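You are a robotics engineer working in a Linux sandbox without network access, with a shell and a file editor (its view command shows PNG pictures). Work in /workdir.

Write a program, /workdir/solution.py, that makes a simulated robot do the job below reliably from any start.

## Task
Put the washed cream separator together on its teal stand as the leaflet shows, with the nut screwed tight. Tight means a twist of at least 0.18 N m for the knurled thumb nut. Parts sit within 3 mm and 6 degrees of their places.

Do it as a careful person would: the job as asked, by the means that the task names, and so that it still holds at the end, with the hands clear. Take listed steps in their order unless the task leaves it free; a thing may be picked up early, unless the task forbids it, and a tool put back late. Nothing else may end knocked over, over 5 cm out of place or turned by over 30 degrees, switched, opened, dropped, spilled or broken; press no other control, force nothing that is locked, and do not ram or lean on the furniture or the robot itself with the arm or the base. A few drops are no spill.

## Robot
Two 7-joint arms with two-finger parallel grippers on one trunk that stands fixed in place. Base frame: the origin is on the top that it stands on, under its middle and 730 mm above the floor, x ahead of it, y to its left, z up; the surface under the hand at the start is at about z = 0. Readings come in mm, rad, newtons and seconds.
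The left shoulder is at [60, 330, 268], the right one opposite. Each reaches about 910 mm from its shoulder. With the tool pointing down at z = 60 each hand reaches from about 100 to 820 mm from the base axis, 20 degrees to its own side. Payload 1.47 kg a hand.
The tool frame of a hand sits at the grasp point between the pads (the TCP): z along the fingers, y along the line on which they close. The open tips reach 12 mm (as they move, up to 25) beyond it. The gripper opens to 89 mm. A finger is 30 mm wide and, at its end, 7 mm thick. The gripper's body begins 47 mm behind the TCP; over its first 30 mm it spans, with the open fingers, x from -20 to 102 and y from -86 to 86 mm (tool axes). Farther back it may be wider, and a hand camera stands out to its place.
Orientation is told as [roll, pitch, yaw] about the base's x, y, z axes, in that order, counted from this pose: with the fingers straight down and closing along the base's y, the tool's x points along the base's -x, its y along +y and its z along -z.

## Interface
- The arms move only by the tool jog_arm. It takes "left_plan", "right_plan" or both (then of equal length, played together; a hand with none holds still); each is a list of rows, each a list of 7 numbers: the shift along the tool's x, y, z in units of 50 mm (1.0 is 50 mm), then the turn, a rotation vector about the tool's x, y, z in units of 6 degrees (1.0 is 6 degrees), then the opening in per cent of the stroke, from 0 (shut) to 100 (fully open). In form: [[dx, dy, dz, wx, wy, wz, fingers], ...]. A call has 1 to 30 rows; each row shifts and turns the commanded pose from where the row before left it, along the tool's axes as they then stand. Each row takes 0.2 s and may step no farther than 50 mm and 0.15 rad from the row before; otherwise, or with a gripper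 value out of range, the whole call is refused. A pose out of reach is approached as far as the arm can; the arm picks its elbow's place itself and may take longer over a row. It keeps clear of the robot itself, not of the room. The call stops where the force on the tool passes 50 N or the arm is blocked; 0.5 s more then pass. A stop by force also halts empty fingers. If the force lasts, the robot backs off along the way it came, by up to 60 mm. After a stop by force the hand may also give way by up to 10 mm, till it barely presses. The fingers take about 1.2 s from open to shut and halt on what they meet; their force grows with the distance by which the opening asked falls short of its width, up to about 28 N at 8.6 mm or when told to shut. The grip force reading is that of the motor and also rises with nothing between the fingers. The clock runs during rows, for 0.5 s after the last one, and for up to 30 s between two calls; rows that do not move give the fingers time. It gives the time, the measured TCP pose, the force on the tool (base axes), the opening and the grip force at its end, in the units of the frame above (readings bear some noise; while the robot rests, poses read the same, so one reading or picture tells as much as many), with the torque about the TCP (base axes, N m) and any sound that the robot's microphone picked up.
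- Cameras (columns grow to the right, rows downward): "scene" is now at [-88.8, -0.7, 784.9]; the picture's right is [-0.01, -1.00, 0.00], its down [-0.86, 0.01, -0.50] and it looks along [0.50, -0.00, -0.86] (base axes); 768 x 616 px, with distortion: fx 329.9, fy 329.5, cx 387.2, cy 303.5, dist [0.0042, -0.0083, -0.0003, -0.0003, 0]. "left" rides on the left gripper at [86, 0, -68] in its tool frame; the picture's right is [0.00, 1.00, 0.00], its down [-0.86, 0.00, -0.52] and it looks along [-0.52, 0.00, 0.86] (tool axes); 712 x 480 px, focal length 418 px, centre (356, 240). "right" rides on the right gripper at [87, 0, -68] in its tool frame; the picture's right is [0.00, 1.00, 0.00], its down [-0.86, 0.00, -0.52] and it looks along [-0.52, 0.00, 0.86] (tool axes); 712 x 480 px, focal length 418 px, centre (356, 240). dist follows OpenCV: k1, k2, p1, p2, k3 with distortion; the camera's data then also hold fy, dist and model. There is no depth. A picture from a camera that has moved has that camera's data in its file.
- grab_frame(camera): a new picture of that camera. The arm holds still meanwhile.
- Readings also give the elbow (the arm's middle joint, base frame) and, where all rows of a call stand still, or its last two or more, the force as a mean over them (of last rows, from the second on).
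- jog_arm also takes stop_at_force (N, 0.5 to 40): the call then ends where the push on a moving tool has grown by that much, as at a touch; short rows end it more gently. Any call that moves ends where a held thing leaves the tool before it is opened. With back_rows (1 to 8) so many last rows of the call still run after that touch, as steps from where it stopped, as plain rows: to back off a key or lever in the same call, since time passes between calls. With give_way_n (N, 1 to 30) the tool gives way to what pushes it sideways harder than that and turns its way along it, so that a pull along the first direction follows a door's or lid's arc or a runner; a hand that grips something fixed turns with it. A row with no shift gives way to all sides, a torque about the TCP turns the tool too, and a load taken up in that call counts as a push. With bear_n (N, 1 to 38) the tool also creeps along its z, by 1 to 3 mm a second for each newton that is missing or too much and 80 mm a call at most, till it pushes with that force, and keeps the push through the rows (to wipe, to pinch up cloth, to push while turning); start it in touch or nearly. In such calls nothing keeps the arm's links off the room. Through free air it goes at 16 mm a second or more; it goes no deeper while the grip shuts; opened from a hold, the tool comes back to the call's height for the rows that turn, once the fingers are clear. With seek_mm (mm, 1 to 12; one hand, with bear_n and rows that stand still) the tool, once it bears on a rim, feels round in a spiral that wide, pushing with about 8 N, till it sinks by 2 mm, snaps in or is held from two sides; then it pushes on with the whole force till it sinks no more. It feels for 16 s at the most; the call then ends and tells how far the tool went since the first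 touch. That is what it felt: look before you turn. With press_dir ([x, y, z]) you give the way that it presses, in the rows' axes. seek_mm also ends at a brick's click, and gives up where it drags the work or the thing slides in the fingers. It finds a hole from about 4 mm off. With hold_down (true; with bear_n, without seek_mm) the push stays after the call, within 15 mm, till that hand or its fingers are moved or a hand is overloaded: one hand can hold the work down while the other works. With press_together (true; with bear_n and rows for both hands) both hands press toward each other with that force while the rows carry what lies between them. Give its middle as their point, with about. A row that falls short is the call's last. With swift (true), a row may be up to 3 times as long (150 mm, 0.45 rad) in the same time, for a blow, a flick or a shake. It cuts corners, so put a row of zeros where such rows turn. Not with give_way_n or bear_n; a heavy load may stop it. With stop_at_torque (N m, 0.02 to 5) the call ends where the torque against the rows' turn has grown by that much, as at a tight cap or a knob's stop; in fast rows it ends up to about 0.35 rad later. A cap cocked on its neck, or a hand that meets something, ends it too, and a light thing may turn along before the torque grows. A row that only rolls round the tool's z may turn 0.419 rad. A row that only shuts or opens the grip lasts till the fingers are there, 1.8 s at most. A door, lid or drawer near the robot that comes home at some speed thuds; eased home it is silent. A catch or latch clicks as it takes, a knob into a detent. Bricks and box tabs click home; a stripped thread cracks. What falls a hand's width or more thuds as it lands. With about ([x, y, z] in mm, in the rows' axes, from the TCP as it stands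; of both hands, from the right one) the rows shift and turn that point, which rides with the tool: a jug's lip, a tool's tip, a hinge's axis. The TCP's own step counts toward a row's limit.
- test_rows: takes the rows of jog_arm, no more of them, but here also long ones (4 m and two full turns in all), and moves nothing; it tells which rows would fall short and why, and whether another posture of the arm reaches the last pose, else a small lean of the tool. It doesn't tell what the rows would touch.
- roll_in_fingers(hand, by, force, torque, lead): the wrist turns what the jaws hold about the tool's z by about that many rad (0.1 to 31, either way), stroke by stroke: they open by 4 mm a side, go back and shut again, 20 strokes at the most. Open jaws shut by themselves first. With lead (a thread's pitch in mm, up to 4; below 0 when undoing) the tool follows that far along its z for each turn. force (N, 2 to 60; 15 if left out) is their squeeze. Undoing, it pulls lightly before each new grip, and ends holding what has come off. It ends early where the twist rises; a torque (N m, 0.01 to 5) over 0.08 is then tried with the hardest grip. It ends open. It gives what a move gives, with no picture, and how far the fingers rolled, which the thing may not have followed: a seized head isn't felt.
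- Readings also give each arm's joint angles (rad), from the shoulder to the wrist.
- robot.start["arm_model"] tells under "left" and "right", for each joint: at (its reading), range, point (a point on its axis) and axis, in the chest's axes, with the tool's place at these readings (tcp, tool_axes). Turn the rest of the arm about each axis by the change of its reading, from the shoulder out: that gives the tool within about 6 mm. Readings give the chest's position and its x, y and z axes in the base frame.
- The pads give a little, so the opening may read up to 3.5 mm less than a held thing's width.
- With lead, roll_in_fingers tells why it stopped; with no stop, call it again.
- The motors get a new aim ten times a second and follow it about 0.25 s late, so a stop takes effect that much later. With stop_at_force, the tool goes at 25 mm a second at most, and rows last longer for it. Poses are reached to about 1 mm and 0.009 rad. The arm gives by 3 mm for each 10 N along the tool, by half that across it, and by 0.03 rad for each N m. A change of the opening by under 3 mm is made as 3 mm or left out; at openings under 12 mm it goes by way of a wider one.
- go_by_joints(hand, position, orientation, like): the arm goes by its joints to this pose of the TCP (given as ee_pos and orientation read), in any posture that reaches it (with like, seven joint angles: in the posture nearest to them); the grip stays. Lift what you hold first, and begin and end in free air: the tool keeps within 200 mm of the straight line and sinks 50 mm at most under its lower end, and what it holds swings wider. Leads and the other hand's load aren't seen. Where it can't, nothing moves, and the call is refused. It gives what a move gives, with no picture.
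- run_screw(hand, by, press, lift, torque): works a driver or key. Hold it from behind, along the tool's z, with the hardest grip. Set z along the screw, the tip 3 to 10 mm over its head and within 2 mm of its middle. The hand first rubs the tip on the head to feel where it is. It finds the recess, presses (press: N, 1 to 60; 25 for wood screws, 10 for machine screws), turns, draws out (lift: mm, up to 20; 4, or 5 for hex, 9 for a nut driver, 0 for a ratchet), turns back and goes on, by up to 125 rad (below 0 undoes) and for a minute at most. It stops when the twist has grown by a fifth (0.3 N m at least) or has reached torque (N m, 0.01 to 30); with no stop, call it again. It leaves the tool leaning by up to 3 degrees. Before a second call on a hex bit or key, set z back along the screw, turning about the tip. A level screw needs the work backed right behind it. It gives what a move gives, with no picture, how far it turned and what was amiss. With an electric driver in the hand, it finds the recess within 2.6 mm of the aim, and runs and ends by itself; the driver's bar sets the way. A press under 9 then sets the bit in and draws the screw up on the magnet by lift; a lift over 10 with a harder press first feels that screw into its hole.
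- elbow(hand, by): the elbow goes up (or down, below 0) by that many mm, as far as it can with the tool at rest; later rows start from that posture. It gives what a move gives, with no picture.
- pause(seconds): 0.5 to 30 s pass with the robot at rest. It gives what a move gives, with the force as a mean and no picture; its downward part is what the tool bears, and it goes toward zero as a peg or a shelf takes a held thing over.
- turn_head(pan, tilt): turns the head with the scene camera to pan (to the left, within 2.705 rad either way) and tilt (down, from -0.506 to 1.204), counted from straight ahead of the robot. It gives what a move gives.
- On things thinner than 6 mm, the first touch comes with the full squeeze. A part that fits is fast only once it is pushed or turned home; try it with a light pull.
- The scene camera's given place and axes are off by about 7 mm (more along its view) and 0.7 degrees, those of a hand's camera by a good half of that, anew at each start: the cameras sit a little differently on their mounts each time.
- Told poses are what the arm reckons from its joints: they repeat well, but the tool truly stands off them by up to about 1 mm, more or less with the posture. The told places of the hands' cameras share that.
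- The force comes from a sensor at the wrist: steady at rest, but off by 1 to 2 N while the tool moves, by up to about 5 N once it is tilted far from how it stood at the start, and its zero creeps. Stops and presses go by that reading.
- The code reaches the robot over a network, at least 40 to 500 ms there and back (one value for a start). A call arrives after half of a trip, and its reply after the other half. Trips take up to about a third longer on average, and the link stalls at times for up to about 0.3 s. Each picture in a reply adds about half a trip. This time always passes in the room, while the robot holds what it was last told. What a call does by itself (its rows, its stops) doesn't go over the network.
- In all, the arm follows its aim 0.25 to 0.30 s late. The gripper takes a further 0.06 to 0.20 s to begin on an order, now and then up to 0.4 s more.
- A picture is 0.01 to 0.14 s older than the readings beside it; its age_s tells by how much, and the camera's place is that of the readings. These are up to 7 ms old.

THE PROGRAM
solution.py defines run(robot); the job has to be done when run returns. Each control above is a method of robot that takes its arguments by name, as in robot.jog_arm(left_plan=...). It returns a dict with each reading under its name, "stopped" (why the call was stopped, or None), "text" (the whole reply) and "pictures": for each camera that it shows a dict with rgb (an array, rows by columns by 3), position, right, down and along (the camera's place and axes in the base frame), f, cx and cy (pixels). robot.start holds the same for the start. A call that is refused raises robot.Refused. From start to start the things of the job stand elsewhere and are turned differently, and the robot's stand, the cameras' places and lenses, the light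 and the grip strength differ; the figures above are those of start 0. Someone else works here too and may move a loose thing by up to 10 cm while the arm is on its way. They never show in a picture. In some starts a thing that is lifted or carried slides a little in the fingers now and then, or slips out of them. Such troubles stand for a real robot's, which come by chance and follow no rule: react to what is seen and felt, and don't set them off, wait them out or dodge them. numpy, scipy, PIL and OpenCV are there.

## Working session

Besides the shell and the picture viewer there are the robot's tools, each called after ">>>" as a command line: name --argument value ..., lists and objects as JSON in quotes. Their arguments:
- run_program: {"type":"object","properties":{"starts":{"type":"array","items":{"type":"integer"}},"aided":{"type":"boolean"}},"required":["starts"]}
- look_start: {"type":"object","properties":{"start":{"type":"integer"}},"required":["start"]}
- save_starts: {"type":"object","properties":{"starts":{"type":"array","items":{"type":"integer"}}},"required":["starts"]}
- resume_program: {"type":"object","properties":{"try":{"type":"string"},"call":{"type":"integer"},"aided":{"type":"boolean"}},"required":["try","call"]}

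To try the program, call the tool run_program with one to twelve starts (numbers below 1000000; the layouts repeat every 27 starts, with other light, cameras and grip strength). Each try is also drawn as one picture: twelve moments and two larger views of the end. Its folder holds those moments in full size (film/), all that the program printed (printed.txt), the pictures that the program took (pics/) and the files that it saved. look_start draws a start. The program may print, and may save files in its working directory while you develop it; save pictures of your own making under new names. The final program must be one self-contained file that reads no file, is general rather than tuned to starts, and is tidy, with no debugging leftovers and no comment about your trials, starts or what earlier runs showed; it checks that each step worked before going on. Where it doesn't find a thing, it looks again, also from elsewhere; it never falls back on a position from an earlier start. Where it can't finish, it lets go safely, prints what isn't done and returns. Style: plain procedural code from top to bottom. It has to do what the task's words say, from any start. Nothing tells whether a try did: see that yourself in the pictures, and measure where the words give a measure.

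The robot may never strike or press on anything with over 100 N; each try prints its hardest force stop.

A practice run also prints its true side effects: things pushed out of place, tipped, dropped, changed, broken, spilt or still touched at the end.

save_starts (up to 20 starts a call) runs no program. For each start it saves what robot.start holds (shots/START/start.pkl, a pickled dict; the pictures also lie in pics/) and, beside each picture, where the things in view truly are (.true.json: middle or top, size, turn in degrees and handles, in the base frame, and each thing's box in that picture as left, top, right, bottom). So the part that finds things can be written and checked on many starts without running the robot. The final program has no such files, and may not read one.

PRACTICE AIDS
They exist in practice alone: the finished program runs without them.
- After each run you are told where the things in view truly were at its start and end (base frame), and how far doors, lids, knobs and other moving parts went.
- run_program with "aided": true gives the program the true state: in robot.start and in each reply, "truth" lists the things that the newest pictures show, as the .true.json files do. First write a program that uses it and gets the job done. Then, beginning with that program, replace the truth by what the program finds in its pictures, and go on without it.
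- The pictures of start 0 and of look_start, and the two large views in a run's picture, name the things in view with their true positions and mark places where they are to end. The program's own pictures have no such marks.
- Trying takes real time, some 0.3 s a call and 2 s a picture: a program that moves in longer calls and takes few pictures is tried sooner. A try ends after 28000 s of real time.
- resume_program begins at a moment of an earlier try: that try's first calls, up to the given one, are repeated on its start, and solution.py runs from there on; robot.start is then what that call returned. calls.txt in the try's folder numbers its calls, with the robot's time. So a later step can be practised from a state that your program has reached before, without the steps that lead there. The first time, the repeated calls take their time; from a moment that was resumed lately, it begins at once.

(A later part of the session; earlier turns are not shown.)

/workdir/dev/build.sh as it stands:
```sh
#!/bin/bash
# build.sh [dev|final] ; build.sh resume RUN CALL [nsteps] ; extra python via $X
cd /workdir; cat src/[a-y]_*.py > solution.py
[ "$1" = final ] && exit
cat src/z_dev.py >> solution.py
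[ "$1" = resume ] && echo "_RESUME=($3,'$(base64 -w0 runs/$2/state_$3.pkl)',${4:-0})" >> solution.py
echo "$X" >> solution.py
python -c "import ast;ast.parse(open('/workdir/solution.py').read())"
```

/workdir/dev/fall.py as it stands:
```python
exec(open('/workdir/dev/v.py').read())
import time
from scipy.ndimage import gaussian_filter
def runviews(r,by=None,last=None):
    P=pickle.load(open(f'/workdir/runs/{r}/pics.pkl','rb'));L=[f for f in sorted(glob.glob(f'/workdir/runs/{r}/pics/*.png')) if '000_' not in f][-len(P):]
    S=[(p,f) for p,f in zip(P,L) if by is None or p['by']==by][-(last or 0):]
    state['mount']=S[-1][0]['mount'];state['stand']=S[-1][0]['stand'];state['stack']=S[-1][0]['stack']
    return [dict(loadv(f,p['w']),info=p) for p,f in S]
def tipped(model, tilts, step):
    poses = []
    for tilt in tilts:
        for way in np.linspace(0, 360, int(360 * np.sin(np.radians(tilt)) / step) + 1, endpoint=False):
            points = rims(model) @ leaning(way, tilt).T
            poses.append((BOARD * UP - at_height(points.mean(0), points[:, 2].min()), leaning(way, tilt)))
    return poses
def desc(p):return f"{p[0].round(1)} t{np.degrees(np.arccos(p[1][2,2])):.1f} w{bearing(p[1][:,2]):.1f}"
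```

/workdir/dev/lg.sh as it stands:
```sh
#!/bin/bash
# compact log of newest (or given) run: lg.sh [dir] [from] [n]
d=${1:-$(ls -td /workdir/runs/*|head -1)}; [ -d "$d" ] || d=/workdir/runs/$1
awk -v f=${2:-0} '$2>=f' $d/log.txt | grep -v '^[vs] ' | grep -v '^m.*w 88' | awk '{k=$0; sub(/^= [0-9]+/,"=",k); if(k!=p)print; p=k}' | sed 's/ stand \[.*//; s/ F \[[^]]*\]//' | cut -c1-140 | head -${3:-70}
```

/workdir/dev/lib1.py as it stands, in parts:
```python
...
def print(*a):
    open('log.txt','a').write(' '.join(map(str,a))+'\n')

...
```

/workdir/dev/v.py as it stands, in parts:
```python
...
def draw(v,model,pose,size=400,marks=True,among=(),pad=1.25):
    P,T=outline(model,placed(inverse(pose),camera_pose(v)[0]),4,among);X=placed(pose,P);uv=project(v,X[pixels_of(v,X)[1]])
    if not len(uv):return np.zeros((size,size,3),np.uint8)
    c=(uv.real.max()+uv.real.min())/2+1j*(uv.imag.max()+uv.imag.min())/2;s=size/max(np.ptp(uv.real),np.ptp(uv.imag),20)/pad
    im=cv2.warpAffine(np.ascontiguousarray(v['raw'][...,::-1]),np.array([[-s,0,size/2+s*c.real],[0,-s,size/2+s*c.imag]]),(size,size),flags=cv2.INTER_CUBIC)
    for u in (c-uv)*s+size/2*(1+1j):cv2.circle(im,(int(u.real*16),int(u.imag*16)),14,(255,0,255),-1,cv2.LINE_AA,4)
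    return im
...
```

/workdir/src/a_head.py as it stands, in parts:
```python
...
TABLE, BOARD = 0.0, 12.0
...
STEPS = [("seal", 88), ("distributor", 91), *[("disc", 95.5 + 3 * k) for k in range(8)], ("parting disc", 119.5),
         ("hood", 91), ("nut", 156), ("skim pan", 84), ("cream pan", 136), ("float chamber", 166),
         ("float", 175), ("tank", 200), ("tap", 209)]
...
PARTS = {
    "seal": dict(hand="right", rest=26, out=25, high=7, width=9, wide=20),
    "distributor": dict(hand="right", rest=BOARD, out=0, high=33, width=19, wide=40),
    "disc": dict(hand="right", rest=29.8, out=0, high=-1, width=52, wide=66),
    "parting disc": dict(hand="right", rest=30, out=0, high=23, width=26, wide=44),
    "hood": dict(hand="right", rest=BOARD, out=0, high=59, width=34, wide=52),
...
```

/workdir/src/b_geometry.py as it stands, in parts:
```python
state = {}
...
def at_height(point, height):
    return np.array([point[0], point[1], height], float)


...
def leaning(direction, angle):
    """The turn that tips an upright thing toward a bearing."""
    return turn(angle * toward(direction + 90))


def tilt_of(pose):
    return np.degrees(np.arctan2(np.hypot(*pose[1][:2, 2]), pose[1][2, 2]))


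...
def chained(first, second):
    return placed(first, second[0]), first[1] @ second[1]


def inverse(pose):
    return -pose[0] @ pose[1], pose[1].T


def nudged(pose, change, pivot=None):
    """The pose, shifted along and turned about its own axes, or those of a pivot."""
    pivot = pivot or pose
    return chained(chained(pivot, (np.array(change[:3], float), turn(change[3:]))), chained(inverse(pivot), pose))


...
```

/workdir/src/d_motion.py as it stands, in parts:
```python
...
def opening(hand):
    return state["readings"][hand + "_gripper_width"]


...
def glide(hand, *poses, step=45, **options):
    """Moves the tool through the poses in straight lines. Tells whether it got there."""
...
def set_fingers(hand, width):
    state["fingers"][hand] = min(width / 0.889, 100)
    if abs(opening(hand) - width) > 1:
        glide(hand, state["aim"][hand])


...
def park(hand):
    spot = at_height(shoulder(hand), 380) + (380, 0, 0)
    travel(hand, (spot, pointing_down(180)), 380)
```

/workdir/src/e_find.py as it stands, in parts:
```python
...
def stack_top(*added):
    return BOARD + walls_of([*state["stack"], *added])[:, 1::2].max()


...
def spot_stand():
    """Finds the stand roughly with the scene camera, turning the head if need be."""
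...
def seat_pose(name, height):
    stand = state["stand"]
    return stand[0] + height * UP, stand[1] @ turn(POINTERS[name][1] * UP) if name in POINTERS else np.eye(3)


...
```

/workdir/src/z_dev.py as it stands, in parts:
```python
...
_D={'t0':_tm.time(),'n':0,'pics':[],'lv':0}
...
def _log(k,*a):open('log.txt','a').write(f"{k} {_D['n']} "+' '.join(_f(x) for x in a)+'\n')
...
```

>>> run_program --starts '[109,110,111,112,113,114,115,116,117,118,119,120]' --aided true

```text
start 109: the program ran to its end; ended at 1066 s after 499 calls; force stops 0; side effects: none; picture: runs/060_start109/film.png
truly, at the start (base frame, mm): separator stand middle [424.0, -71.0, 96.0], turned 135.0 degrees; rubber bowl seal middle [636.0, -70.0, 28.0], turned 135.0 degrees; milk distributor middle [699.0, -133.0, 35.0], turned 135.0 degrees; cone disc middle [761.0, -195.0, 36.0], turned 135.0 degrees; cone disc middle [823.0, -257.0, 36.0], turned 135.0 degrees; cone disc middle [562.0, -145.0, 36.0], turned 135.0 degrees; cone disc middle [624.0, -207.0, 36.0], turned 135.0 degrees; cone disc middle [687.0, -269.0, 36.0], turned 135.0 degrees; cone disc middle [488.0, -219.0, 36.0], turned 135.0 degrees; cone disc middle [550.0, -281.0, 36.0], turned 135.0 degrees; cone disc middle [612.0, -343.0, 36.0], turned 135.0 degrees; brass parting disc middle [675.0, -406.0, 44.0], turned 135.0 degrees; bowl hood middle [749.0, -331.0, 45.0], turned 135.0 degrees; skim milk pan middle [255.0, 21.0, 41.0], turned -45.0 degrees; cream pan middle [370.0, 118.0, 30.0], turned -25.0 degrees; float chamber middle [254.0, 311.0, 32.0], turned 135.0 degrees
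truly, at the end (base frame, mm): separator stand middle [424.0, -71.0, 96.0], turned 135.0 degrees; skim milk pan middle [454.0, -76.0, 125.0], turned -11.0 degrees; cream pan middle [413.0, -42.0, 166.0], turned 111.0 degrees; float chamber middle [425.0, -70.0, 198.0], turned 136.0 degrees; milk tank middle [425.0, -70.0, 253.0], turned 134.0 degrees; tank stopper middle [415.0, -60.0, 268.0], turned 135.0 degrees; separator leaflet middle [452.0, -521.0, 133.0], turned 124.0 degrees
Trying again: the skim pan is not in the fingers.
The separator is together and the nut is tight.

start 110: the program ran to its end; ended at 1011 s after 485 calls; force stops 0; side effects: none; picture: runs/060_start110/film.png
truly, at the start (base frame, mm): separator stand middle [440.0, -87.0, 96.0], turned 132.0 degrees; rubber bowl seal middle [652.0, -96.0, 28.0], turned 132.0 degrees; milk distributor middle [711.0, -161.0, 35.0], turned 132.0 degrees; cone disc middle [771.0, -226.0, 36.0], turned 132.0 degrees; cone disc middle [830.0, -291.0, 36.0], turned 132.0 degrees; cone disc middle [574.0, -167.0, 36.0], turned 132.0 degrees; cone disc middle [634.0, -232.0, 36.0], turned 132.0 degrees; cone disc middle [693.0, -297.0, 36.0], turned 132.0 degrees; cone disc middle [497.0, -238.0, 36.0], turned 132.0 degrees; cone disc middle [556.0, -303.0, 36.0], turned 132.0 degrees; cone disc middle [616.0, -368.0, 36.0], turned 132.0 degrees; brass parting disc middle [675.0, -433.0, 44.0], turned 132.0 degrees; bowl hood middle [753.0, -362.0, 45.0], turned 132.0 degrees; skim milk pan middle [275.0, 12.0, 41.0], turned -48.0 degrees; cream pan middle [395.0, 104.0, 30.0], turned -28.0 degrees; float chamber middle [287.0, 302.0, 32.0], turned 132.0 degrees
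truly, at the end (base frame, mm): separator stand middle [440.0, -87.0, 96.0], turned 132.0 degrees; skim milk pan middle [469.0, -94.0, 125.0], turned -13.0 degrees; cream pan middle [429.0, -59.0, 166.0], turned 112.0 degrees; float chamber middle [441.0, -87.0, 198.0], turned 134.0 degrees; milk tank middle [441.0, -87.0, 253.0], turned 132.0 degrees; tank stopper middle [431.0, -76.0, 268.0], turned 131.0 degrees; separator leaflet middle [336.0, -473.0, 133.0], turned 155.0 degrees
The separator is together and the nut is tight.

start 111: the program ran to its end; ended at 1031 s after 482 calls; force stops 0; side effects: none; picture: runs/060_start111/film.png
truly, at the start (base frame, mm): separator stand middle [453.0, -80.0, 96.0], turned 135.0 degrees; rubber bowl seal middle [665.0, -82.0, 28.0], turned 135.0 degrees; milk distributor middle [727.0, -144.0, 35.0], turned 135.0 degrees; cone disc middle [789.0, -207.0, 36.0], turned 135.0 degrees; cone disc middle [851.0, -270.0, 36.0], turned 135.0 degrees; cone disc middle [591.0, -155.0, 36.0], turned 135.0 degrees; cone disc middle [652.0, -218.0, 36.0], turned 135.0 degrees; cone disc middle [714.0, -281.0, 36.0], turned 135.0 degrees; cone disc middle [516.0, -229.0, 36.0], turned 135.0 degrees; cone disc middle [578.0, -292.0, 36.0], turned 135.0 degrees; cone disc middle [639.0, -354.0, 36.0], turned 135.0 degrees; brass parting disc middle [701.0, -417.0, 44.0], turned 135.0 degrees; bowl hood middle [776.0, -343.0, 45.0], turned 135.0 degrees; skim milk pan middle [284.0, 13.0, 41.0], turned -45.0 degrees; cream pan middle [400.0, 109.0, 30.0], turned -25.0 degrees; float chamber middle [286.0, 303.0, 32.0], turned 135.0 degrees
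truly, at the end (base frame, mm): separator stand middle [453.0, -80.0, 96.0], turned 135.0 degrees; skim milk pan middle [483.0, -86.0, 125.0], turned -11.0 degrees; cream pan middle [440.0, -53.0, 166.0], turned 115.0 degrees; float chamber middle [453.0, -80.0, 198.0], turned 135.0 degrees; milk tank middle [453.0, -80.0, 253.0], turned 135.0 degrees; tank stopper middle [443.0, -70.0, 268.0], turned 134.0 degrees; separator leaflet middle [479.0, -473.0, 133.0], turned 133.0 degrees
The separator is together and the nut is tight.

start 112: the program ran to its end; ended at 981 s after 483 calls; force stops 0; side effects: none; picture: runs/060_start112/film.png
truly, at the start (base frame, mm): separator stand middle [432.0, -62.0, 96.0], turned 137.0 degrees; rubber bowl seal middle [644.0, -56.0, 28.0], turned 137.0 degrees; milk distributor middle [708.0, -117.0, 35.0], turned 137.0 degrees; cone disc middle [772.0, -177.0, 36.0], turned 137.0 degrees; cone disc middle [836.0, -237.0, 36.0], turned 137.0 degrees; cone disc middle [571.0, -133.0, 36.0], turned 137.0 degrees; cone disc middle [636.0, -193.0, 36.0], turned 137.0 degrees; cone disc middle [700.0, -253.0, 36.0], turned 137.0 degrees; cone disc middle [499.0, -209.0, 36.0], turned 137.0 degrees; cone disc middle [563.0, -269.0, 36.0], turned 137.0 degrees; cone disc middle [627.0, -330.0, 36.0], turned 137.0 degrees; brass parting disc middle [691.0, -390.0, 44.0], turned 137.0 degrees; bowl hood middle [764.0, -314.0, 45.0], turned 137.0 degrees; skim milk pan middle [259.0, 24.0, 41.0], turned -43.0 degrees; cream pan middle [372.0, 125.0, 30.0], turned -23.0 degrees; float chamber middle [251.0, 314.0, 32.0], turned 137.0 degrees
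truly, at the end (base frame, mm): separator stand middle [432.0, -62.0, 96.0], turned 137.0 degrees; skim milk pan middle [462.0, -68.0, 125.0], turned -10.0 degrees; cream pan middle [419.0, -36.0, 166.0], turned 116.0 degrees; float chamber middle [432.0, -63.0, 198.0], turned 137.0 degrees; milk tank middle [432.0, -63.0, 253.0], turned 136.0 degrees; tank stopper middle [421.0, -53.0, 268.0], turned 138.0 degrees; separator leaflet middle [475.0, -496.0, 133.0], turned 137.0 degrees
The separator is together and the nut is tight.

start 113: the program ran to its end; ended at 1052 s after 486 calls; force stops 0; side effects: none; picture: runs/060_start113/film.png
truly, at the start (base frame, mm): separator stand middle [431.0, -61.0, 96.0], turned 135.0 degrees; rubber bowl seal middle [644.0, -61.0, 28.0], turned 135.0 degrees; milk distributor middle [706.0, -123.0, 35.0], turned 135.0 degrees; cone disc middle [768.0, -185.0, 36.0], turned 135.0 degrees; cone disc middle [831.0, -247.0, 36.0], turned 135.0 degrees; cone disc middle [569.0, -135.0, 36.0], turned 135.0 degrees; cone disc middle [632.0, -197.0, 36.0], turned 135.0 degrees; cone disc middle [694.0, -259.0, 36.0], turned 135.0 degrees; cone disc middle [495.0, -210.0, 36.0], turned 135.0 degrees; cone disc middle [558.0, -272.0, 36.0], turned 135.0 degrees; cone disc middle [620.0, -334.0, 36.0], turned 135.0 degrees; brass parting disc middle [683.0, -396.0, 44.0], turned 135.0 degrees; bowl hood middle [757.0, -321.0, 45.0], turned 135.0 degrees; skim milk pan middle [262.0, 30.0, 41.0], turned -45.0 degrees; cream pan middle [377.0, 127.0, 30.0], turned -25.0 degrees; float chamber middle [261.0, 320.0, 32.0], turned 135.0 degrees
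truly, at the end (base frame, mm): separator stand middle [431.0, -61.0, 96.0], turned 135.0 degrees; skim milk pan middle [462.0, -67.0, 125.0], turned -10.0 degrees; cream pan middle [419.0, -35.0, 166.0], turned 116.0 degrees; float chamber middle [432.0, -62.0, 198.0], turned 136.0 degrees; milk tank middle [432.0, -61.0, 253.0], turned 136.0 degrees; tank stopper middle [423.0, -52.0, 268.0], turned 136.0 degrees; separator leaflet middle [400.0, -481.0, 133.0], turned 128.0 degrees
The separator is together and the nut is tight.

start 114: the program ran to its end; ended at 1095 s after 513 calls; force stops 0; side effects: none; picture: runs/060_start114/film.png
truly, at the start (base frame, mm): separator stand middle [456.0, -94.0, 96.0], turned 134.0 degrees; rubber bowl seal middle [668.0, -99.0, 28.0], turned 134.0 degrees; milk distributor middle [729.0, -162.0, 35.0], turned 134.0 degrees; cone disc middle [790.0, -226.0, 36.0], turned 134.0 degrees; cone disc middle [851.0, -289.0, 36.0], turned 134.0 degrees; cone disc middle [592.0, -171.0, 36.0], turned 134.0 degrees; cone disc middle [653.0, -235.0, 36.0], turned 134.0 degrees; cone disc middle [714.0, -298.0, 36.0], turned 134.0 degrees; cone disc middle [516.0, -244.0, 36.0], turned 134.0 degrees; cone disc middle [577.0, -308.0, 36.0], turned 134.0 degrees; cone disc middle [638.0, -371.0, 36.0], turned 134.0 degrees; brass parting disc middle [699.0, -435.0, 44.0], turned 134.0 degrees; bowl hood middle [775.0, -362.0, 45.0], turned 134.0 degrees; skim milk pan middle [288.0, 1.0, 41.0], turned -46.0 degrees; cream pan middle [406.0, 96.0, 30.0], turned -26.0 degrees; float chamber middle [294.0, 291.0, 32.0], turned 134.0 degrees
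truly, at the end (base frame, mm): separator stand middle [456.0, -94.0, 96.0], turned 134.0 degrees; skim milk pan middle [485.0, -101.0, 125.0], turned -11.0 degrees; cream pan middle [444.0, -67.0, 166.0], turned 113.0 degrees; float chamber middle [456.0, -95.0, 198.0], turned 134.0 degrees; milk tank middle [456.0, -94.0, 253.0], turned 132.0 degrees; tank stopper middle [446.0, -84.0, 268.0], turned 134.0 degrees; separator leaflet middle [400.0, -531.0, 133.0], turned 141.0 degrees
Trying again: the distributor is not in the fingers.
The separator is together and the nut is tight.

start 115: the program ran to its end; ended at 1137 s after 501 calls; force stops 0; side effects: none; picture: runs/060_start115/film.png
truly, at the start (base frame, mm): separator stand middle [424.0, -72.0, 96.0], turned 133.0 degrees; rubber bowl seal middle [636.0, -79.0, 28.0], turned 133.0 degrees; milk distributor middle [696.0, -143.0, 35.0], turned 133.0 degrees; cone disc middle [757.0, -207.0, 36.0], turned 133.0 degrees; cone disc middle [817.0, -272.0, 36.0], turned 133.0 degrees; cone disc middle [560.0, -150.0, 36.0], turned 133.0 degrees; cone disc middle [620.0, -215.0, 36.0], turned 133.0 degrees; cone disc middle [680.0, -279.0, 36.0], turned 133.0 degrees; cone disc middle [483.0, -222.0, 36.0], turned 133.0 degrees; cone disc middle [543.0, -286.0, 36.0], turned 133.0 degrees; cone disc middle [603.0, -351.0, 36.0], turned 133.0 degrees; brass parting disc middle [663.0, -415.0, 44.0], turned 133.0 degrees; bowl hood middle [740.0, -343.0, 45.0], turned 133.0 degrees; skim milk pan middle [258.0, 26.0, 41.0], turned -47.0 degrees; cream pan middle [377.0, 119.0, 30.0], turned -27.0 degrees; float chamber middle [268.0, 316.0, 32.0], turned 133.0 degrees
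truly, at the end (base frame, mm): separator stand middle [424.0, -72.0, 96.0], turned 133.0 degrees; skim milk pan middle [454.0, -78.0, 125.0], turned -12.0 degrees; cream pan middle [414.0, -44.0, 166.0], turned 112.0 degrees; float chamber middle [426.0, -71.0, 198.0], turned 132.0 degrees; milk tank middle [425.0, -72.0, 253.0], turned 132.0 degrees; tank stopper middle [416.0, -62.0, 268.0], turned 133.0 degrees; separator leaflet middle [380.0, -484.0, 133.0], turned 154.0 degrees
The separator is together and the nut is tight.

start 116: the program ran to its end; ended at 1018 s after 481 calls; force stops 0; side effects: none; picture: runs/060_start116/film.png
truly, at the start (base frame, mm): separator stand middle [419.0, -61.0, 96.0], turned 134.0 degrees; rubber bowl seal middle [632.0, -67.0, 28.0], turned 134.0 degrees; milk distributor middle [692.0, -130.0, 35.0], turned 134.0 degrees; cone disc middle [753.0, -194.0, 36.0], turned 134.0 degrees; cone disc middle [813.0, -258.0, 36.0], turned 134.0 degrees; cone disc middle [555.0, -139.0, 36.0], turned 134.0 degrees; cone disc middle [616.0, -203.0, 36.0], turned 134.0 degrees; cone disc middle [677.0, -266.0, 36.0], turned 134.0 degrees; cone disc middle [479.0, -211.0, 36.0], turned 134.0 degrees; cone disc middle [540.0, -275.0, 36.0], turned 134.0 degrees; cone disc middle [600.0, -339.0, 36.0], turned 134.0 degrees; brass parting disc middle [661.0, -403.0, 44.0], turned 134.0 degrees; bowl hood middle [737.0, -330.0, 45.0], turned 134.0 degrees; skim milk pan middle [252.0, 35.0, 41.0], turned -46.0 degrees; cream pan middle [370.0, 129.0, 30.0], turned -26.0 degrees; float chamber middle [260.0, 325.0, 32.0], turned 134.0 degrees
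truly, at the end (base frame, mm): separator stand middle [419.0, -61.0, 96.0], turned 133.0 degrees; skim milk pan middle [449.0, -68.0, 125.0], turned -12.0 degrees; cream pan middle [407.0, -34.0, 166.0], turned 114.0 degrees; float chamber middle [420.0, -61.0, 198.0], turned 133.0 degrees; milk tank middle [419.0, -60.0, 253.0], turned 133.0 degrees; tank stopper middle [410.0, -50.0, 268.0], turned 132.0 degrees; separator leaflet middle [384.0, -494.0, 133.0], turned 124.0 degrees
The separator is together and the nut is tight.

start 117: the program ran to its end; ended at 1051 s after 499 calls; force stops 0; side effects: none; picture: runs/060_start117/film.png
truly, at the start (base frame, mm): separator stand middle [444.0, -75.0, 96.0], turned 136.0 degrees; rubber bowl seal middle [656.0, -72.0, 28.0], turned 136.0 degrees; milk distributor middle [719.0, -133.0, 35.0], turned 136.0 degrees; cone disc middle [782.0, -194.0, 36.0], turned 136.0 degrees; cone disc middle [846.0, -256.0, 36.0], turned 136.0 degrees; cone disc middle [583.0, -147.0, 36.0], turned 136.0 degrees; cone disc middle [646.0, -208.0, 36.0], turned 136.0 degrees; cone disc middle [709.0, -270.0, 36.0], turned 136.0 degrees; cone disc middle [510.0, -222.0, 36.0], turned 136.0 degrees; cone disc middle [573.0, -284.0, 36.0], turned 136.0 degrees; cone disc middle [636.0, -345.0, 36.0], turned 136.0 degrees; brass parting disc middle [699.0, -406.0, 44.0], turned 136.0 degrees; bowl hood middle [772.0, -331.0, 45.0], turned 136.0 degrees; skim milk pan middle [273.0, 14.0, 41.0], turned -44.0 degrees; cream pan middle [387.0, 113.0, 30.0], turned -24.0 degrees; float chamber middle [269.0, 304.0, 32.0], turned 136.0 degrees
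truly, at the end (base frame, mm): separator stand middle [445.0, -76.0, 96.0], turned 136.0 degrees; skim milk pan middle [475.0, -80.0, 125.0], turned -9.0 degrees; cream pan middle [432.0, -49.0, 166.0], turned 117.0 degrees; float chamber middle [446.0, -76.0, 198.0], turned 136.0 degrees; milk tank middle [446.0, -76.0, 253.0], turned 137.0 degrees; tank stopper middle [436.0, -66.0, 268.0], turned 136.0 degrees; separator leaflet middle [399.0, -520.0, 133.0], turned 126.0 degrees
Trying again: the parting disc is not in the fingers.
The separator is together and the nut is tight.

start 118: the program ran to its end; ended at 1132 s after 481 calls; force stops 0; side effects: none; picture: runs/060_start118/film.png
truly, at the start (base frame, mm): separator stand middle [428.0, -51.0, 96.0], turned 135.0 degrees; rubber bowl seal middle [640.0, -50.0, 28.0], turned 135.0 degrees; milk distributor middle [702.0, -112.0, 35.0], turned 135.0 degrees; cone disc middle [765.0, -173.0, 36.0], turned 135.0 degrees; cone disc middle [828.0, -235.0, 36.0], turned 135.0 degrees; cone disc middle [566.0, -125.0, 36.0], turned 135.0 degrees; cone disc middle [629.0, -186.0, 36.0], turned 135.0 degrees; cone disc middle [691.0, -248.0, 36.0], turned 135.0 degrees; cone disc middle [492.0, -199.0, 36.0], turned 135.0 degrees; cone disc middle [555.0, -261.0, 36.0], turned 135.0 degrees; cone disc middle [618.0, -323.0, 36.0], turned 135.0 degrees; brass parting disc middle [680.0, -385.0, 44.0], turned 135.0 degrees; bowl hood middle [754.0, -310.0, 45.0], turned 135.0 degrees; skim milk pan middle [257.0, 39.0, 41.0], turned -45.0 degrees; cream pan middle [372.0, 137.0, 30.0], turned -25.0 degrees; float chamber middle [255.0, 329.0, 32.0], turned 135.0 degrees
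truly, at the end (base frame, mm): separator stand middle [428.0, -51.0, 96.0], turned 135.0 degrees; skim milk pan middle [458.0, -57.0, 125.0], turned -10.0 degrees; cream pan middle [416.0, -24.0, 166.0], turned 114.0 degrees; float chamber middle [428.0, -52.0, 198.0], turned 135.0 degrees; milk tank middle [428.0, -51.0, 253.0], turned 134.0 degrees; tank stopper middle [418.0, -41.0, 268.0], turned 135.0 degrees; separator leaflet middle [458.0, -548.0, 133.0], turned 133.0 degrees
The separator is together and the nut is tight.

start 119: the program ran to its end; ended at 1032 s after 489 calls; force stops 0; side effects: none; picture: runs/060_start119/film.png
truly, at the start (base frame, mm): separator stand middle [456.0, -80.0, 96.0], turned 135.0 degrees; rubber bowl seal middle [669.0, -81.0, 28.0], turned 135.0 degrees; milk distributor middle [730.0, -144.0, 35.0], turned 135.0 degrees; cone disc middle [792.0, -206.0, 36.0], turned 135.0 degrees; cone disc middle [854.0, -269.0, 36.0], turned 135.0 degrees; cone disc middle [594.0, -155.0, 36.0], turned 135.0 degrees; cone disc middle [656.0, -217.0, 36.0], turned 135.0 degrees; cone disc middle [718.0, -280.0, 36.0], turned 135.0 degrees; cone disc middle [519.0, -229.0, 36.0], turned 135.0 degrees; cone disc middle [581.0, -291.0, 36.0], turned 135.0 degrees; cone disc middle [643.0, -354.0, 36.0], turned 135.0 degrees; brass parting disc middle [705.0, -416.0, 44.0], turned 135.0 degrees; bowl hood middle [780.0, -342.0, 45.0], turned 135.0 degrees; skim milk pan middle [287.0, 13.0, 41.0], turned -45.0 degrees; cream pan middle [403.0, 109.0, 30.0], turned -25.0 degrees; float chamber middle [289.0, 303.0, 32.0], turned 135.0 degrees
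truly, at the end (base frame, mm): separator stand middle [456.0, -80.0, 96.0], turned 135.0 degrees; skim milk pan middle [486.0, -86.0, 125.0], turned -11.0 degrees; cream pan middle [444.0, -52.0, 166.0], turned 114.0 degrees; float chamber middle [457.0, -80.0, 198.0], turned 135.0 degrees; milk tank middle [457.0, -80.0, 253.0], turned 135.0 degrees; tank stopper middle [447.0, -70.0, 268.0], turned 134.0 degrees; separator leaflet middle [385.0, -508.0, 133.0], turned 152.0 degrees
The separator is together and the nut is tight.

start 120: the program ran to its end; ended at 526 s after 275 calls; force stops 0; side effects: none; picture: runs/060_start120/film.png
truly, at the start (base frame, mm): separator stand middle [452.0, -91.0, 96.0], turned 135.0 degrees; rubber bowl seal middle [664.0, -93.0, 28.0], turned 135.0 degrees; milk distributor middle [726.0, -155.0, 35.0], turned 135.0 degrees; cone disc middle [787.0, -218.0, 36.0], turned 135.0 degrees; cone disc middle [849.0, -281.0, 36.0], turned 135.0 degrees; cone disc middle [589.0, -166.0, 36.0], turned 135.0 degrees; cone disc middle [651.0, -229.0, 36.0], turned 135.0 degrees; cone disc middle [713.0, -292.0, 36.0], turned 135.0 degrees; cone disc middle [514.0, -240.0, 36.0], turned 135.0 degrees; cone disc middle [576.0, -303.0, 36.0], turned 135.0 degrees; cone disc middle [638.0, -365.0, 36.0], turned 135.0 degrees; brass parting disc middle [700.0, -428.0, 44.0], turned 135.0 degrees; bowl hood middle [774.0, -354.0, 45.0], turned 135.0 degrees; skim milk pan middle [283.0, 2.0, 41.0], turned -45.0 degrees; cream pan middle [399.0, 98.0, 30.0], turned -25.0 degrees; float chamber middle [285.0, 292.0, 32.0], turned 135.0 degrees
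truly, at the end (base frame, mm): separator stand middle [452.0, -91.0, 96.0], turned 135.0 degrees; rubber bowl seal middle [452.0, -91.0, 102.0], turned -171.0 degrees; milk distributor middle [451.0, -91.0, 126.0], turned 135.0 degrees; cone disc middle [452.0, -90.0, 117.0], turned 139.0 degrees; cone disc middle [452.0, -91.0, 120.0], turned 138.0 degrees; cone disc middle [452.0, -90.0, 115.0], turned 135.0 degrees; cone disc middle [452.0, -91.0, 132.0], turned 136.0 degrees; cone disc middle [451.0, -91.0, 123.0], turned 134.0 degrees; cone disc middle [522.0, -176.0, 19.0], turned -66.0 degrees; cone disc middle [451.0, -90.0, 129.0], turned 135.0 degrees; cone disc middle [452.0, -91.0, 126.0], turned 134.0 degrees; brass parting disc middle [700.0, -428.0, 44.0], turned 135.0 degrees; bowl hood middle [774.0, -354.0, 45.0], turned 135.0 degrees; skim milk pan middle [283.0, 2.0, 41.0], turned -45.0 degrees; cream pan middle [399.0, 98.0, 30.0], turned -25.0 degrees; float chamber middle [285.0, 292.0, 32.0], turned 135.0 degrees
Trying again: the disc is not in the fingers.
Stopped: the disc was not found. Not done: disc, parting disc, hood, nut, skim pan, cream pan, float chamber, float, tank, tap.
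```

```bash
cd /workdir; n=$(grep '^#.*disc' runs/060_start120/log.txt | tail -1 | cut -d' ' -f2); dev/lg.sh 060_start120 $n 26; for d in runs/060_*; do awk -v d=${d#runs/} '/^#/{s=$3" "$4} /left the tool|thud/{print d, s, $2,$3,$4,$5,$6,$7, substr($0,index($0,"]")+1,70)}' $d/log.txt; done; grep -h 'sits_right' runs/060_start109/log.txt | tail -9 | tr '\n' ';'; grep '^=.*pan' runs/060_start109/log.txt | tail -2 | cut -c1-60
```

```text
= 236 disc [452, -91, 132] z[125, 139] t0 y136
* 236 inspect <-0.2 -0.1 0.0 t0.0 y0.0> 0.69
x 236 sits_right True
d 236 fit_part
# 236 disc 116.50 clock 392.10 wall 749 cpu 50
= 239 disc [452, -91, 132] z[125, 139] t0 y136
= 246 disc [522, -176, 19] z[12, 26] t180 y-66
* 246 close_look None
= 249 disc [452, -91, 132] z[125, 139] t0 y136
= 260 disc [522, -176, 19] z[12, 26] t180 y-66
* 260 close_look None
= 263 disc [452, -91, 132] z[125, 139] t0 y136
= 270 disc [522, -176, 19] z[12, 26] t180 y-66
* 270 close_look None
! 272 put_back
# 275 END left 10 clock 526.10 wall 974 cpu 164
060_start114 distributor 91 68 jog_ <727.1 -163.1 254.1 t6.7  heard: thud stopped in row 4 (right hand): the held thing left the to
060_start117 parting disc 252 go_b <576.9 -161.4 260.8 t0.5  heard: thud stopped (right hand): the held thing left the tool
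060_start120 disc 104.50 152 go_b <454.7 -96.6 217.3 t0.6  heard: thud stopped (right hand): the held thing left the tool
x 376 sits_right True -0.50;x 397 sits_right True -0.50;x 418 sits_right True -1.00;x 420 sits_right True -3.50;x 422 sits_right True;x 443 sits_right True;x 464 sits_right True;x 486 sits_right False -0.16;x 496 sits_right True -0.66;= 388 pan [412, -44, 210] z[192, 228] t0 y115 stand [424, -7
= 397 pan [412, -43, 166] z[148, 184] t0 y115 stand [424, -7
```

```bash
cd /workdir && dev/lg.sh 060_start120 143 20; awk '$2>=236' runs/060_start120/log.txt | grep '^v' | cut -c1-170; rm -f dev/o.png; cat > dev/t.py <<'E'
exec(open('/workdir/dev/fall.py').read())
V=runviews('060_start120','close_look');v=V[-1];u=V[2]
cv2.imwrite('dev/o.png',np.hstack([np.ascontiguousarray(v['raw'][...,::-1])[60:460,150:560],draw(v,[('disc',0)],(np.array([522,-176,25.5]),leaning(0,180)),400,pad=2),np.ascontiguousarray(u['raw'][...,::-1])[60:460,150:560]]))
E
python dev/t.py
```

```text
= 145 disc [514, -240, 36] z[29, 43] t0 y135
* 145 close_look <513.5 -239.9 29.8 t0.0 y0.0>
m 146 jog_ <513.6 -237.9 119.4 t0.1 y169.8> w 65.90 0.00
m 147 jog_ <514.0 -239.8 104.0 t0.1 y169.8> w 65.90 0.20
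m 148 jog_ <513.2 -239.9 43.4 t0.2 y169.8> w 65.90 0.00
m 149 jog_ <513.1 -239.9 43.6 t0.2 y169.8> w 51.50 25.70
* 149 take_hold <0.4 0.0 13.8 t0.2 y169.8>
m 150 jog_ <513.4 -240.1 75.3 t0.2 y169.8> w 51.50 25.20
m 151 jog_ <512.7 -240.2 215.9 t0.2 y169.9> w 51.50 25.40
! 152 go_b <454.7 -96.6 217.3 t0.6 y170.0> w 14.40 1.30 heard: thud stopped (right hand): the held thing left the tool
m 153 jog_ <450.6 -90.9 204.9 t0.1 y169.9> w 0.00 16.20
m 154 jog_ <450.6 -91.2 204.9 t0.0 y169.9> w 60.80 0.00
m 155 jog_ <451.4 -91.3 230.0 t0.0 y169.9> w 60.80 0.00
! 155 put_back
m 156 go_b <710.3 -288.9 224.3 t0.0 y-179.9> w 60.80 0.10
m 157 jog_ <710.8 -289.5 119.9 t0.0 y-179.9> w 60.80 0.10
= 159 disc [713, -292, 36] z[29, 43] t0 y135
* 159 close_look <712.6 -291.3 29.8 t0.0 y0.0>
m 160 jog_ <710.7 -289.6 118.7 t0.0 y-179.9> w 65.90 0.00
m 161 jog_ <712.9 -291.8 104.2 t0.0 y-179.9> w 65.90 0.10
v 243 identify float:0.85@519,86,12 parti:0.71@700,-429,30 hood:0.72@773,-353,12 nut:0.83@592,3,12 disc:0.51@528,-178,12
v 246 identify
v 257 identify float:0.84@280,295,12 float:0.80@518,84,12 cream:0.76@369,114,12 nut:0.78@586,3,12 hood:0.78@773,-353,12 parti:0.76@699,-427,30 tap:0.68@382,233,12 disc:0.
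v 260 identify
v 267 identify float:0.85@519,86,12 hood:0.73@773,-353,12 parti:0.71@699,-426,30 nut:0.85@588,4,12 disc:0.58@525,-177,12
v 270 identify
```

View /workdir/dev/o.png

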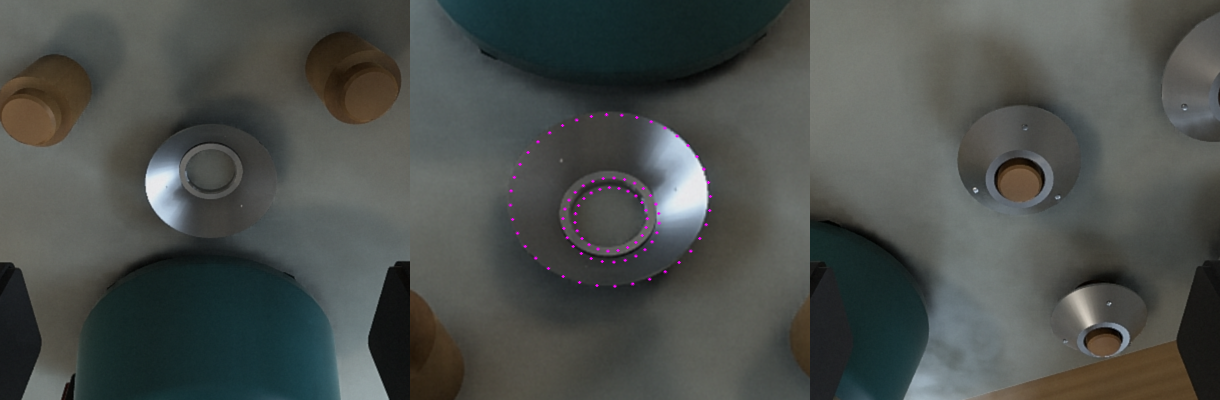

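```bash
cd /workdir && cat > dev/slides.py <<'E'
import glob,re,sys,numpy as np
tot={}
for f in sorted(glob.glob('/workdir/runs/0[4-9]*/log.txt')):
    if not re.search(sys.argv[1],f):continue
    out=[];name=None
    for l in open(f):
        w=l.split()
        if w[0]=='#':name=w[2]
        if 'take_hold' in l:a=[float(x) for x in re.findall(r'-?\d+\.\d+',l)];tot[name]=tot.get(name,0)+1
        if 'measure_hold' in l:
            b=[float(x) for x in re.findall(r'-?\d+\.\d+',l)]
            if np.hypot(b[0]-a[0],b[2]-a[2])>(1.6 if name!='tap' else 3) or abs(b[3]-a[3])>3:out.append(f"{name}@{w[1]} dx{b[0]-a[0]:.1f} dz{b[2]-a[2]:.1f} dt{b[3]-a[3]:.1f}")
        if 'put_back' in l:out.append(f'OUT {name}@{w[1]}')
    if out:print(f.split('/')[-2],'; '.join(out))
print(tot)
E
python dev/slides.py '046|049|059|060'
```

```text
046_start2003 OUT float@391; tank@453 dx-0.3 dz1.8 dt0.4
046_start72 OUT float@395; float@436 dx-0.5 dz3.9 dt0.5
046_start81 OUT cream@372
046_start82 OUT tap@559
046_start84 nut@300 dx-2.2 dz1.7 dt1.0
046_start85 OUT hood@277; OUT hood@304
046_start87 OUT float@406
046_start89 OUT nut@300; tank@455 dx1.4 dz4.8 dt-0.2
049_start107 skim@349 dx-1.4 dz1.6 dt0.6
049_start90 OUT hood@277; OUT hood@304
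049_start91 OUT hood@273; tank@467 dx0.8 dz1.4 dt0.2
049_start93 nut@301 dx-0.7 dz8.0 dt0.0
049_start94 OUT skim@354
049_start95 float@388 dx-1.0 dz4.3 dt0.0
049_start97 OUT parting@257; OUT parting@284
060_start109 OUT skim@347
060_start114 OUT distributor@72
060_start117 OUT parting@255; skim@367 dx-0.6 dz3.1 dt0.2
060_start120 OUT disc@155; OUT disc@272
{'seal': 35, 'distributor': 36, 'disc': 280, 'parting': 35, 'hood': 33, 'nut': 32, 'skim': 33, 'cream': 32, 'float': 62, 'tank': 31, 'tap': 58}
```

```bash
cd /workdir && for a in "046_start2003 391" "046_start72 395" "046_start81 372" "046_start87 406" "049_start91 273" "060_start109 347"; do set -- $a; echo "-- $1"; awk -v n=$2 '$2>=n-9 && $2<=n+5' runs/$1/log.txt | grep '^=\|^t\|^!\|w [0-9.]* \(1\|2\)[0-9]\.' | sed 's/ stand \[.*//; s/ F \[[^]]*\]//' | cut -c1-100 | head -7; done
```

```text
-- 046_start2003
= 382 pan [419, -33, 166] z[148, 184] t0 y115
= 385 chamber [260, 320, 32] z[12, 52] t0 y135
m 389 jog_ <306.5 312.3 62.9 t0.2 y-99.9> w 0.00 22.80
! 391 put_back
= 395 chamber [252, 256, 32] z[12, 52] t0 y136
-- 046_start72
= 386 pan [447, -72, 166] z[148, 184] t0 y115
= 389 chamber [282, 279, 32] z[12, 52] t0 y136
t 392 jog_ <329.0 270.2 77.4 t0.2 y-99.9> w 18.10 0.00 stopped in row 13 (left hand): TOUCH
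! 395 put_back
= 399 chamber [307, 209, 32] z[12, 52] t0 y136
-- 046_start81
= 363 pan [448, -69, 125] z[96, 154] t0 y-9
= 366 pan [358, 122, 30] z[12, 48] t0 y-23
m 370 jog_ <293.1 105.3 59.4 t0.2 y126.9> w 0.00 20.30
! 372 put_back
= 376 pan [323, 183, 30] z[12, 48] t0 y-24
-- 046_start87
= 397 chamber [456, -95, 198] z[178, 218] t0 y134
= 400
m 404 jog_ <526.8 76.7 37.3 t0.1 y150.2> w 0.00 22.50
! 406 put_back
= 410
-- 049_start91
= 264 disc [427, -51, 146] z[131, 160] t0 y136
= 267 hood [754, -310, 45] z[12, 77] t0 y135
m 271 jog_ <751.5 -310.4 87.7 t7.6 y-179.9> w 0.00 20.10
! 273 put_back
= 277 hood [682, -300, 45] z[12, 77] t0 y134
-- 060_start109
= 338 pan [255, 21, 41] z[12, 70] t0 y-45
= 341 pan [255, 21, 41] z[12, 70] t0 y-45
m 345 jog_ <188.1 29.7 85.8 t0.3 y105.0> w 0.00 22.20
! 347 put_back
= 351 pan [291, 4, 41] z[12, 70] t0 y-45
```

```bash
cd /workdir; cat > dev/x_left.py <<'E'
_assemble=assemble;_bring=bring_over;_drops={}
def bring_over(hand,name,height,hold):
    if _drops.get(name,0)<_DROPS.get(name,0):
        _drops[name]=_drops.get(name,0)+1
        rng=np.random.default_rng(int(state['readings']['clock']*10)+_D['n'])
        seated=chained(seat_pose(name,height),inverse(hold));top=stack_top()+25+seated[0][2]-BOARD-height
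        here=state['aim'][hand];f=max(rng.uniform(-.6,.7),0);h=top if f else rng.uniform(here[0][2],top)
        glide(hand,(at_height(here[0],h),here[1]))
        if f:glide(hand,(at_height(here[0]+f*(seated[0]-here[0]),h),here[1]))
        glide(hand,nudged(state['aim'][hand],(0,0,0,*rng.normal(0,4,2),0)))
        set_fingers(hand,opening(hand)+20)
        _log('!','DROP',name,f,h)
        raise RuntimeError(f'dropped {name} f{f:.1f} h{h:.0f}')
    return _bring(hand,name,height,hold)
_loc=locate
def locate(hand,name):
    p=_loc(hand,name)
    if not p or tilt_of(p)>5 or p[0][2]>14:print('  ',_D['n'],name,p and (p[0].round(),round(tilt_of(p))))
    return p
def assemble():
    state['steps']=[s for s in STEPS if PARTS[s[0]]['hand']=='left'];park('left');park('right');spot_stand()
    _assemble()
E
X="_DROPS={'skim pan':2,'cream pan':2,'float chamber':2,'float':2,'tank':2,'tap':3}
$(cat dev/x_left.py)" dev/build.sh
```

```text
(no output)
```

>>> run_program --starts '[110,111,112,113]' --aided true

```text
start 110: the program ran to its end; ended at 663 s after 251 calls; force stops 0; side effects: sp chamber on the floor; sp skim was dropped, not set down; sp cream was dropped, not set down; sp chamber was dropped, not set down; picture: runs/061_start110/film.png
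truly, at the start (base frame, mm): separator stand middle [440.0, -87.0, 96.0], turned 132.0 degrees; rubber bowl seal middle [652.0, -96.0, 28.0], turned 132.0 degrees; milk distributor middle [711.0, -161.0, 35.0], turned 132.0 degrees; cone disc middle [771.0, -226.0, 36.0], turned 132.0 degrees; cone disc middle [830.0, -291.0, 36.0], turned 132.0 degrees; cone disc middle [574.0, -167.0, 36.0], turned 132.0 degrees; cone disc middle [634.0, -232.0, 36.0], turned 132.0 degrees; cone disc middle [693.0, -297.0, 36.0], turned 132.0 degrees; cone disc middle [497.0, -238.0, 36.0], turned 132.0 degrees; cone disc middle [556.0, -303.0, 36.0], turned 132.0 degrees; cone disc middle [616.0, -368.0, 36.0], turned 132.0 degrees; brass parting disc middle [675.0, -433.0, 44.0], turned 132.0 degrees; bowl hood middle [753.0, -362.0, 45.0], turned 132.0 degrees; skim milk pan middle [275.0, 12.0, 41.0], turned -48.0 degrees; cream pan middle [395.0, 104.0, 30.0], turned -28.0 degrees; float chamber middle [287.0, 302.0, 32.0], turned 132.0 degrees
truly, at the end (base frame, mm): separator stand middle [440.0, -87.0, 96.0], turned 132.0 degrees; rubber bowl seal middle [652.0, -96.0, 28.0], turned 132.0 degrees; milk distributor middle [711.0, -161.0, 35.0], turned 132.0 degrees; cone disc middle [771.0, -226.0, 36.0], turned 132.0 degrees; cone disc middle [830.0, -291.0, 36.0], turned 132.0 degrees; cone disc middle [574.0, -167.0, 36.0], turned 132.0 degrees; cone disc middle [634.0, -232.0, 36.0], turned 132.0 degrees; cone disc middle [693.0, -297.0, 36.0], turned 132.0 degrees; cone disc middle [497.0, -238.0, 36.0], turned 132.0 degrees; cone disc middle [556.0, -303.0, 36.0], turned 132.0 degrees; cone disc middle [616.0, -368.0, 36.0], turned 132.0 degrees; brass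 parting disc middle [675.0, -433.0, 44.0], turned 132.0 degrees; bowl hood middle [753.0, -362.0, 45.0], turned 132.0 degrees; skim milk pan middle [470.0, -94.0, 125.0], turned -12.0 degrees; cream pan middle [429.0, -59.0, 166.0], turned 113.0 degrees; milk float middle [515.0, 83.0, 20.0], turned 132.0 degrees
Trying again: dropped skim pan f0.2 h278.
Trying again: the fingers met something on the way to the skim pan.
Trying again: the fingers met something on the way to the skim pan.
Trying again: dropped skim pan f0.5 h278.
Trying again: dropped cream pan f0.0 h136.
Trying again: dropped cream pan f0.0 h184.
Trying again: dropped float chamber f0.0 h259.
   243 float chamber None
Stopped: the float chamber was not found. Not done: float chamber, float, tank, tap.

start 111: the program ran to its end; ended at 781 s after 251 calls; force stops 0; side effects: sp cream on the floor; picture: runs/061_start111/film.png
truly, at the start (base frame, mm): separator stand middle [453.0, -80.0, 96.0], turned 135.0 degrees; rubber bowl seal middle [665.0, -82.0, 28.0], turned 135.0 degrees; milk distributor middle [727.0, -144.0, 35.0], turned 135.0 degrees; cone disc middle [789.0, -207.0, 36.0], turned 135.0 degrees; cone disc middle [851.0, -270.0, 36.0], turned 135.0 degrees; cone disc middle [591.0, -155.0, 36.0], turned 135.0 degrees; cone disc middle [652.0, -218.0, 36.0], turned 135.0 degrees; cone disc middle [714.0, -281.0, 36.0], turned 135.0 degrees; cone disc middle [516.0, -229.0, 36.0], turned 135.0 degrees; cone disc middle [578.0, -292.0, 36.0], turned 135.0 degrees; cone disc middle [639.0, -354.0, 36.0], turned 135.0 degrees; brass parting disc middle [701.0, -417.0, 44.0], turned 135.0 degrees; bowl hood middle [776.0, -343.0, 45.0], turned 135.0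 degrees; skim milk pan middle [284.0, 13.0, 41.0], turned -45.0 degrees; cream pan middle [400.0, 109.0, 30.0], turned -25.0 degrees; float chamber middle [286.0, 303.0, 32.0], turned 135.0 degrees
truly, at the end (base frame, mm): separator stand middle [453.0, -80.0, 96.0], turned 135.0 degrees; rubber bowl seal middle [665.0, -82.0, 28.0], turned 135.0 degrees; milk distributor middle [727.0, -144.0, 35.0], turned 135.0 degrees; cone disc middle [789.0, -207.0, 36.0], turned 135.0 degrees; cone disc middle [851.0, -270.0, 36.0], turned 135.0 degrees; cone disc middle [591.0, -155.0, 36.0], turned 135.0 degrees; cone disc middle [652.0, -218.0, 36.0], turned 135.0 degrees; cone disc middle [714.0, -281.0, 36.0], turned 135.0 degrees; cone disc middle [516.0, -229.0, 36.0], turned 135.0 degrees; cone disc middle [578.0, -292.0, 36.0], turned 135.0 degrees; cone disc middle [639.0, -354.0, 36.0], turned 135.0 degrees; brass parting disc middle [701.0, -417.0, 44.0], turned 135.0 degrees; bowl hood middle [776.0, -343.0, 45.0], turned 135.0 degrees; skim milk pan middle [499.0, -61.0, 125.0], turned 27.0 degrees; cream pan middle [830.0, 993.0, -690.0], turned 44.0 degrees; float chamber middle [286.0, 303.0, 32.0], turned 135.0 degrees
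Trying again: dropped skim pan f0.7 h278.
Trying again: dropped skim pan f0.0 h191.
Trying again: dropped cream pan f0.0 h122.
Trying again: dropped cream pan f0.0 h234.
   244 cream pan None
Stopped: the cream pan was not found. Not done: cream pan, float chamber, float, tank, tap.

start 112: the program ran to its end; ended at 266 s after 93 calls; force stops 0; side effects: none; picture: runs/061_start112/film.png
truly, at the start (base frame, mm): separator stand middle [432.0, -62.0, 96.0], turned 137.0 degrees; rubber bowl seal middle [644.0, -56.0, 28.0], turned 137.0 degrees; milk distributor middle [708.0, -117.0, 35.0], turned 137.0 degrees; cone disc middle [772.0, -177.0, 36.0], turned 137.0 degrees; cone disc middle [836.0, -237.0, 36.0], turned 137.0 degrees; cone disc middle [571.0, -133.0, 36.0], turned 137.0 degrees; cone disc middle [636.0, -193.0, 36.0], turned 137.0 degrees; cone disc middle [700.0, -253.0, 36.0], turned 137.0 degrees; cone disc middle [499.0, -209.0, 36.0], turned 137.0 degrees; cone disc middle [563.0, -269.0, 36.0], turned 137.0 degrees; cone disc middle [627.0, -330.0, 36.0], turned 137.0 degrees; brass parting disc middle [691.0, -390.0, 44.0], turned 137.0 degrees; bowl hood middle [764.0, -314.0, 45.0], turned 137.0 degrees; skim milk pan middle [259.0, 24.0, 41.0], turned -43.0 degrees; cream pan middle [372.0, 125.0, 30.0], turned -23.0 degrees; float chamber middle [251.0, 314.0, 32.0], turned 137.0 degrees
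truly, at the end (base frame, mm): separator stand middle [432.0, -62.0, 96.0], turned 137.0 degrees; rubber bowl seal middle [644.0, -56.0, 28.0], turned 137.0 degrees; milk distributor middle [708.0, -117.0, 35.0], turned 137.0 degrees; cone disc middle [772.0, -177.0, 36.0], turned 137.0 degrees; cone disc middle [836.0, -237.0, 36.0], turned 137.0 degrees; cone disc middle [571.0, -133.0, 36.0], turned 137.0 degrees; cone disc middle [636.0, -193.0, 36.0], turned 137.0 degrees; cone disc middle [700.0, -253.0, 36.0], turned 137.0 degrees; cone disc middle [499.0, -209.0, 36.0], turned 137.0 degrees; cone disc middle [563.0, -269.0, 36.0], turned 137.0 degrees; cone disc middle [627.0, -330.0, 36.0], turned 137.0 degrees; brass parting disc middle [691.0, -390.0, 44.0], turned 137.0 degrees; bowl hood middle [764.0, -314.0, 45.0], turned 137.0 degrees; skim milk pan middle [97.0, -83.0, 40.0], turned -86.0 degrees; cream pan middle [372.0, 125.0, 30.0], turned -23.0 degrees; float chamber middle [251.0, 314.0, 32.0], turned 137.0 degrees
Trying again: dropped skim pan f0.0 h151.
Trying again: dropped skim pan f0.0 h176.
   86 skim pan None
Stopped: the skim pan was not found. Not done: skim pan, cream pan, float chamber, float, tank, tap.

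start 113: the program ran to its end; ended at 223 s after 72 calls; force stops 0; side effects: none; picture: runs/061_start113/film.png
truly, at the start (base frame, mm): separator stand middle [431.0, -61.0, 96.0], turned 135.0 degrees; rubber bowl seal middle [644.0, -61.0, 28.0], turned 135.0 degrees; milk distributor middle [706.0, -123.0, 35.0], turned 135.0 degrees; cone disc middle [768.0, -185.0, 36.0], turned 135.0 degrees; cone disc middle [831.0, -247.0, 36.0], turned 135.0 degrees; cone disc middle [569.0, -135.0, 36.0], turned 135.0 degrees; cone disc middle [632.0, -197.0, 36.0], turned 135.0 degrees; cone disc middle [694.0, -259.0, 36.0], turned 135.0 degrees; cone disc middle [495.0, -210.0, 36.0], turned 135.0 degrees; cone disc middle [558.0, -272.0, 36.0], turned 135.0 degrees; cone disc middle [620.0, -334.0, 36.0], turned 135.0 degrees; brass parting disc middle [683.0, -396.0, 44.0], turned 135.0 degrees; bowl hood middle [757.0, -321.0, 45.0], turned 135.0 degrees; skim milk pan middle [262.0, 30.0, 41.0], turned -45.0 degrees; cream pan middle [377.0, 127.0, 30.0], turned -25.0 degrees; float chamber middle [261.0, 320.0, 32.0], turned 135.0 degrees
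truly, at the end (base frame, mm): separator stand middle [431.0, -61.0, 96.0], turned 135.0 degrees; rubber bowl seal middle [644.0, -61.0, 28.0], turned 135.0 degrees; milk distributor middle [706.0, -123.0, 35.0], turned 135.0 degrees; cone disc middle [768.0, -185.0, 36.0], turned 135.0 degrees; cone disc middle [831.0, -247.0, 36.0], turned 135.0 degrees; cone disc middle [569.0, -135.0, 36.0], turned 135.0 degrees; cone disc middle [632.0, -197.0, 36.0], turned 135.0 degrees; cone disc middle [694.0, -259.0, 36.0], turned 135.0 degrees; cone disc middle [495.0, -210.0, 36.0], turned 135.0 degrees; cone disc middle [558.0, -272.0, 36.0], turned 135.0 degrees; cone disc middle [620.0, -334.0, 36.0], turned 135.0 degrees; brass parting disc middle [683.0, -396.0, 44.0], turned 135.0 degrees; bowl hood middle [757.0, -321.0, 45.0], turned 135.0 degrees; skim milk pan middle [132.0, -188.0, 40.0], turned -122.0 degrees; cream pan middle [377.0, 127.0, 30.0], turned -25.0 degrees; float chamber middle [261.0, 320.0, 32.0], turned 135.0 degrees
Trying again: dropped skim pan f0.6 h278.
   65 skim pan None
Stopped: the skim pan was not found. Not done: skim pan, cream pan, float chamber, float, tank, tap.
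```

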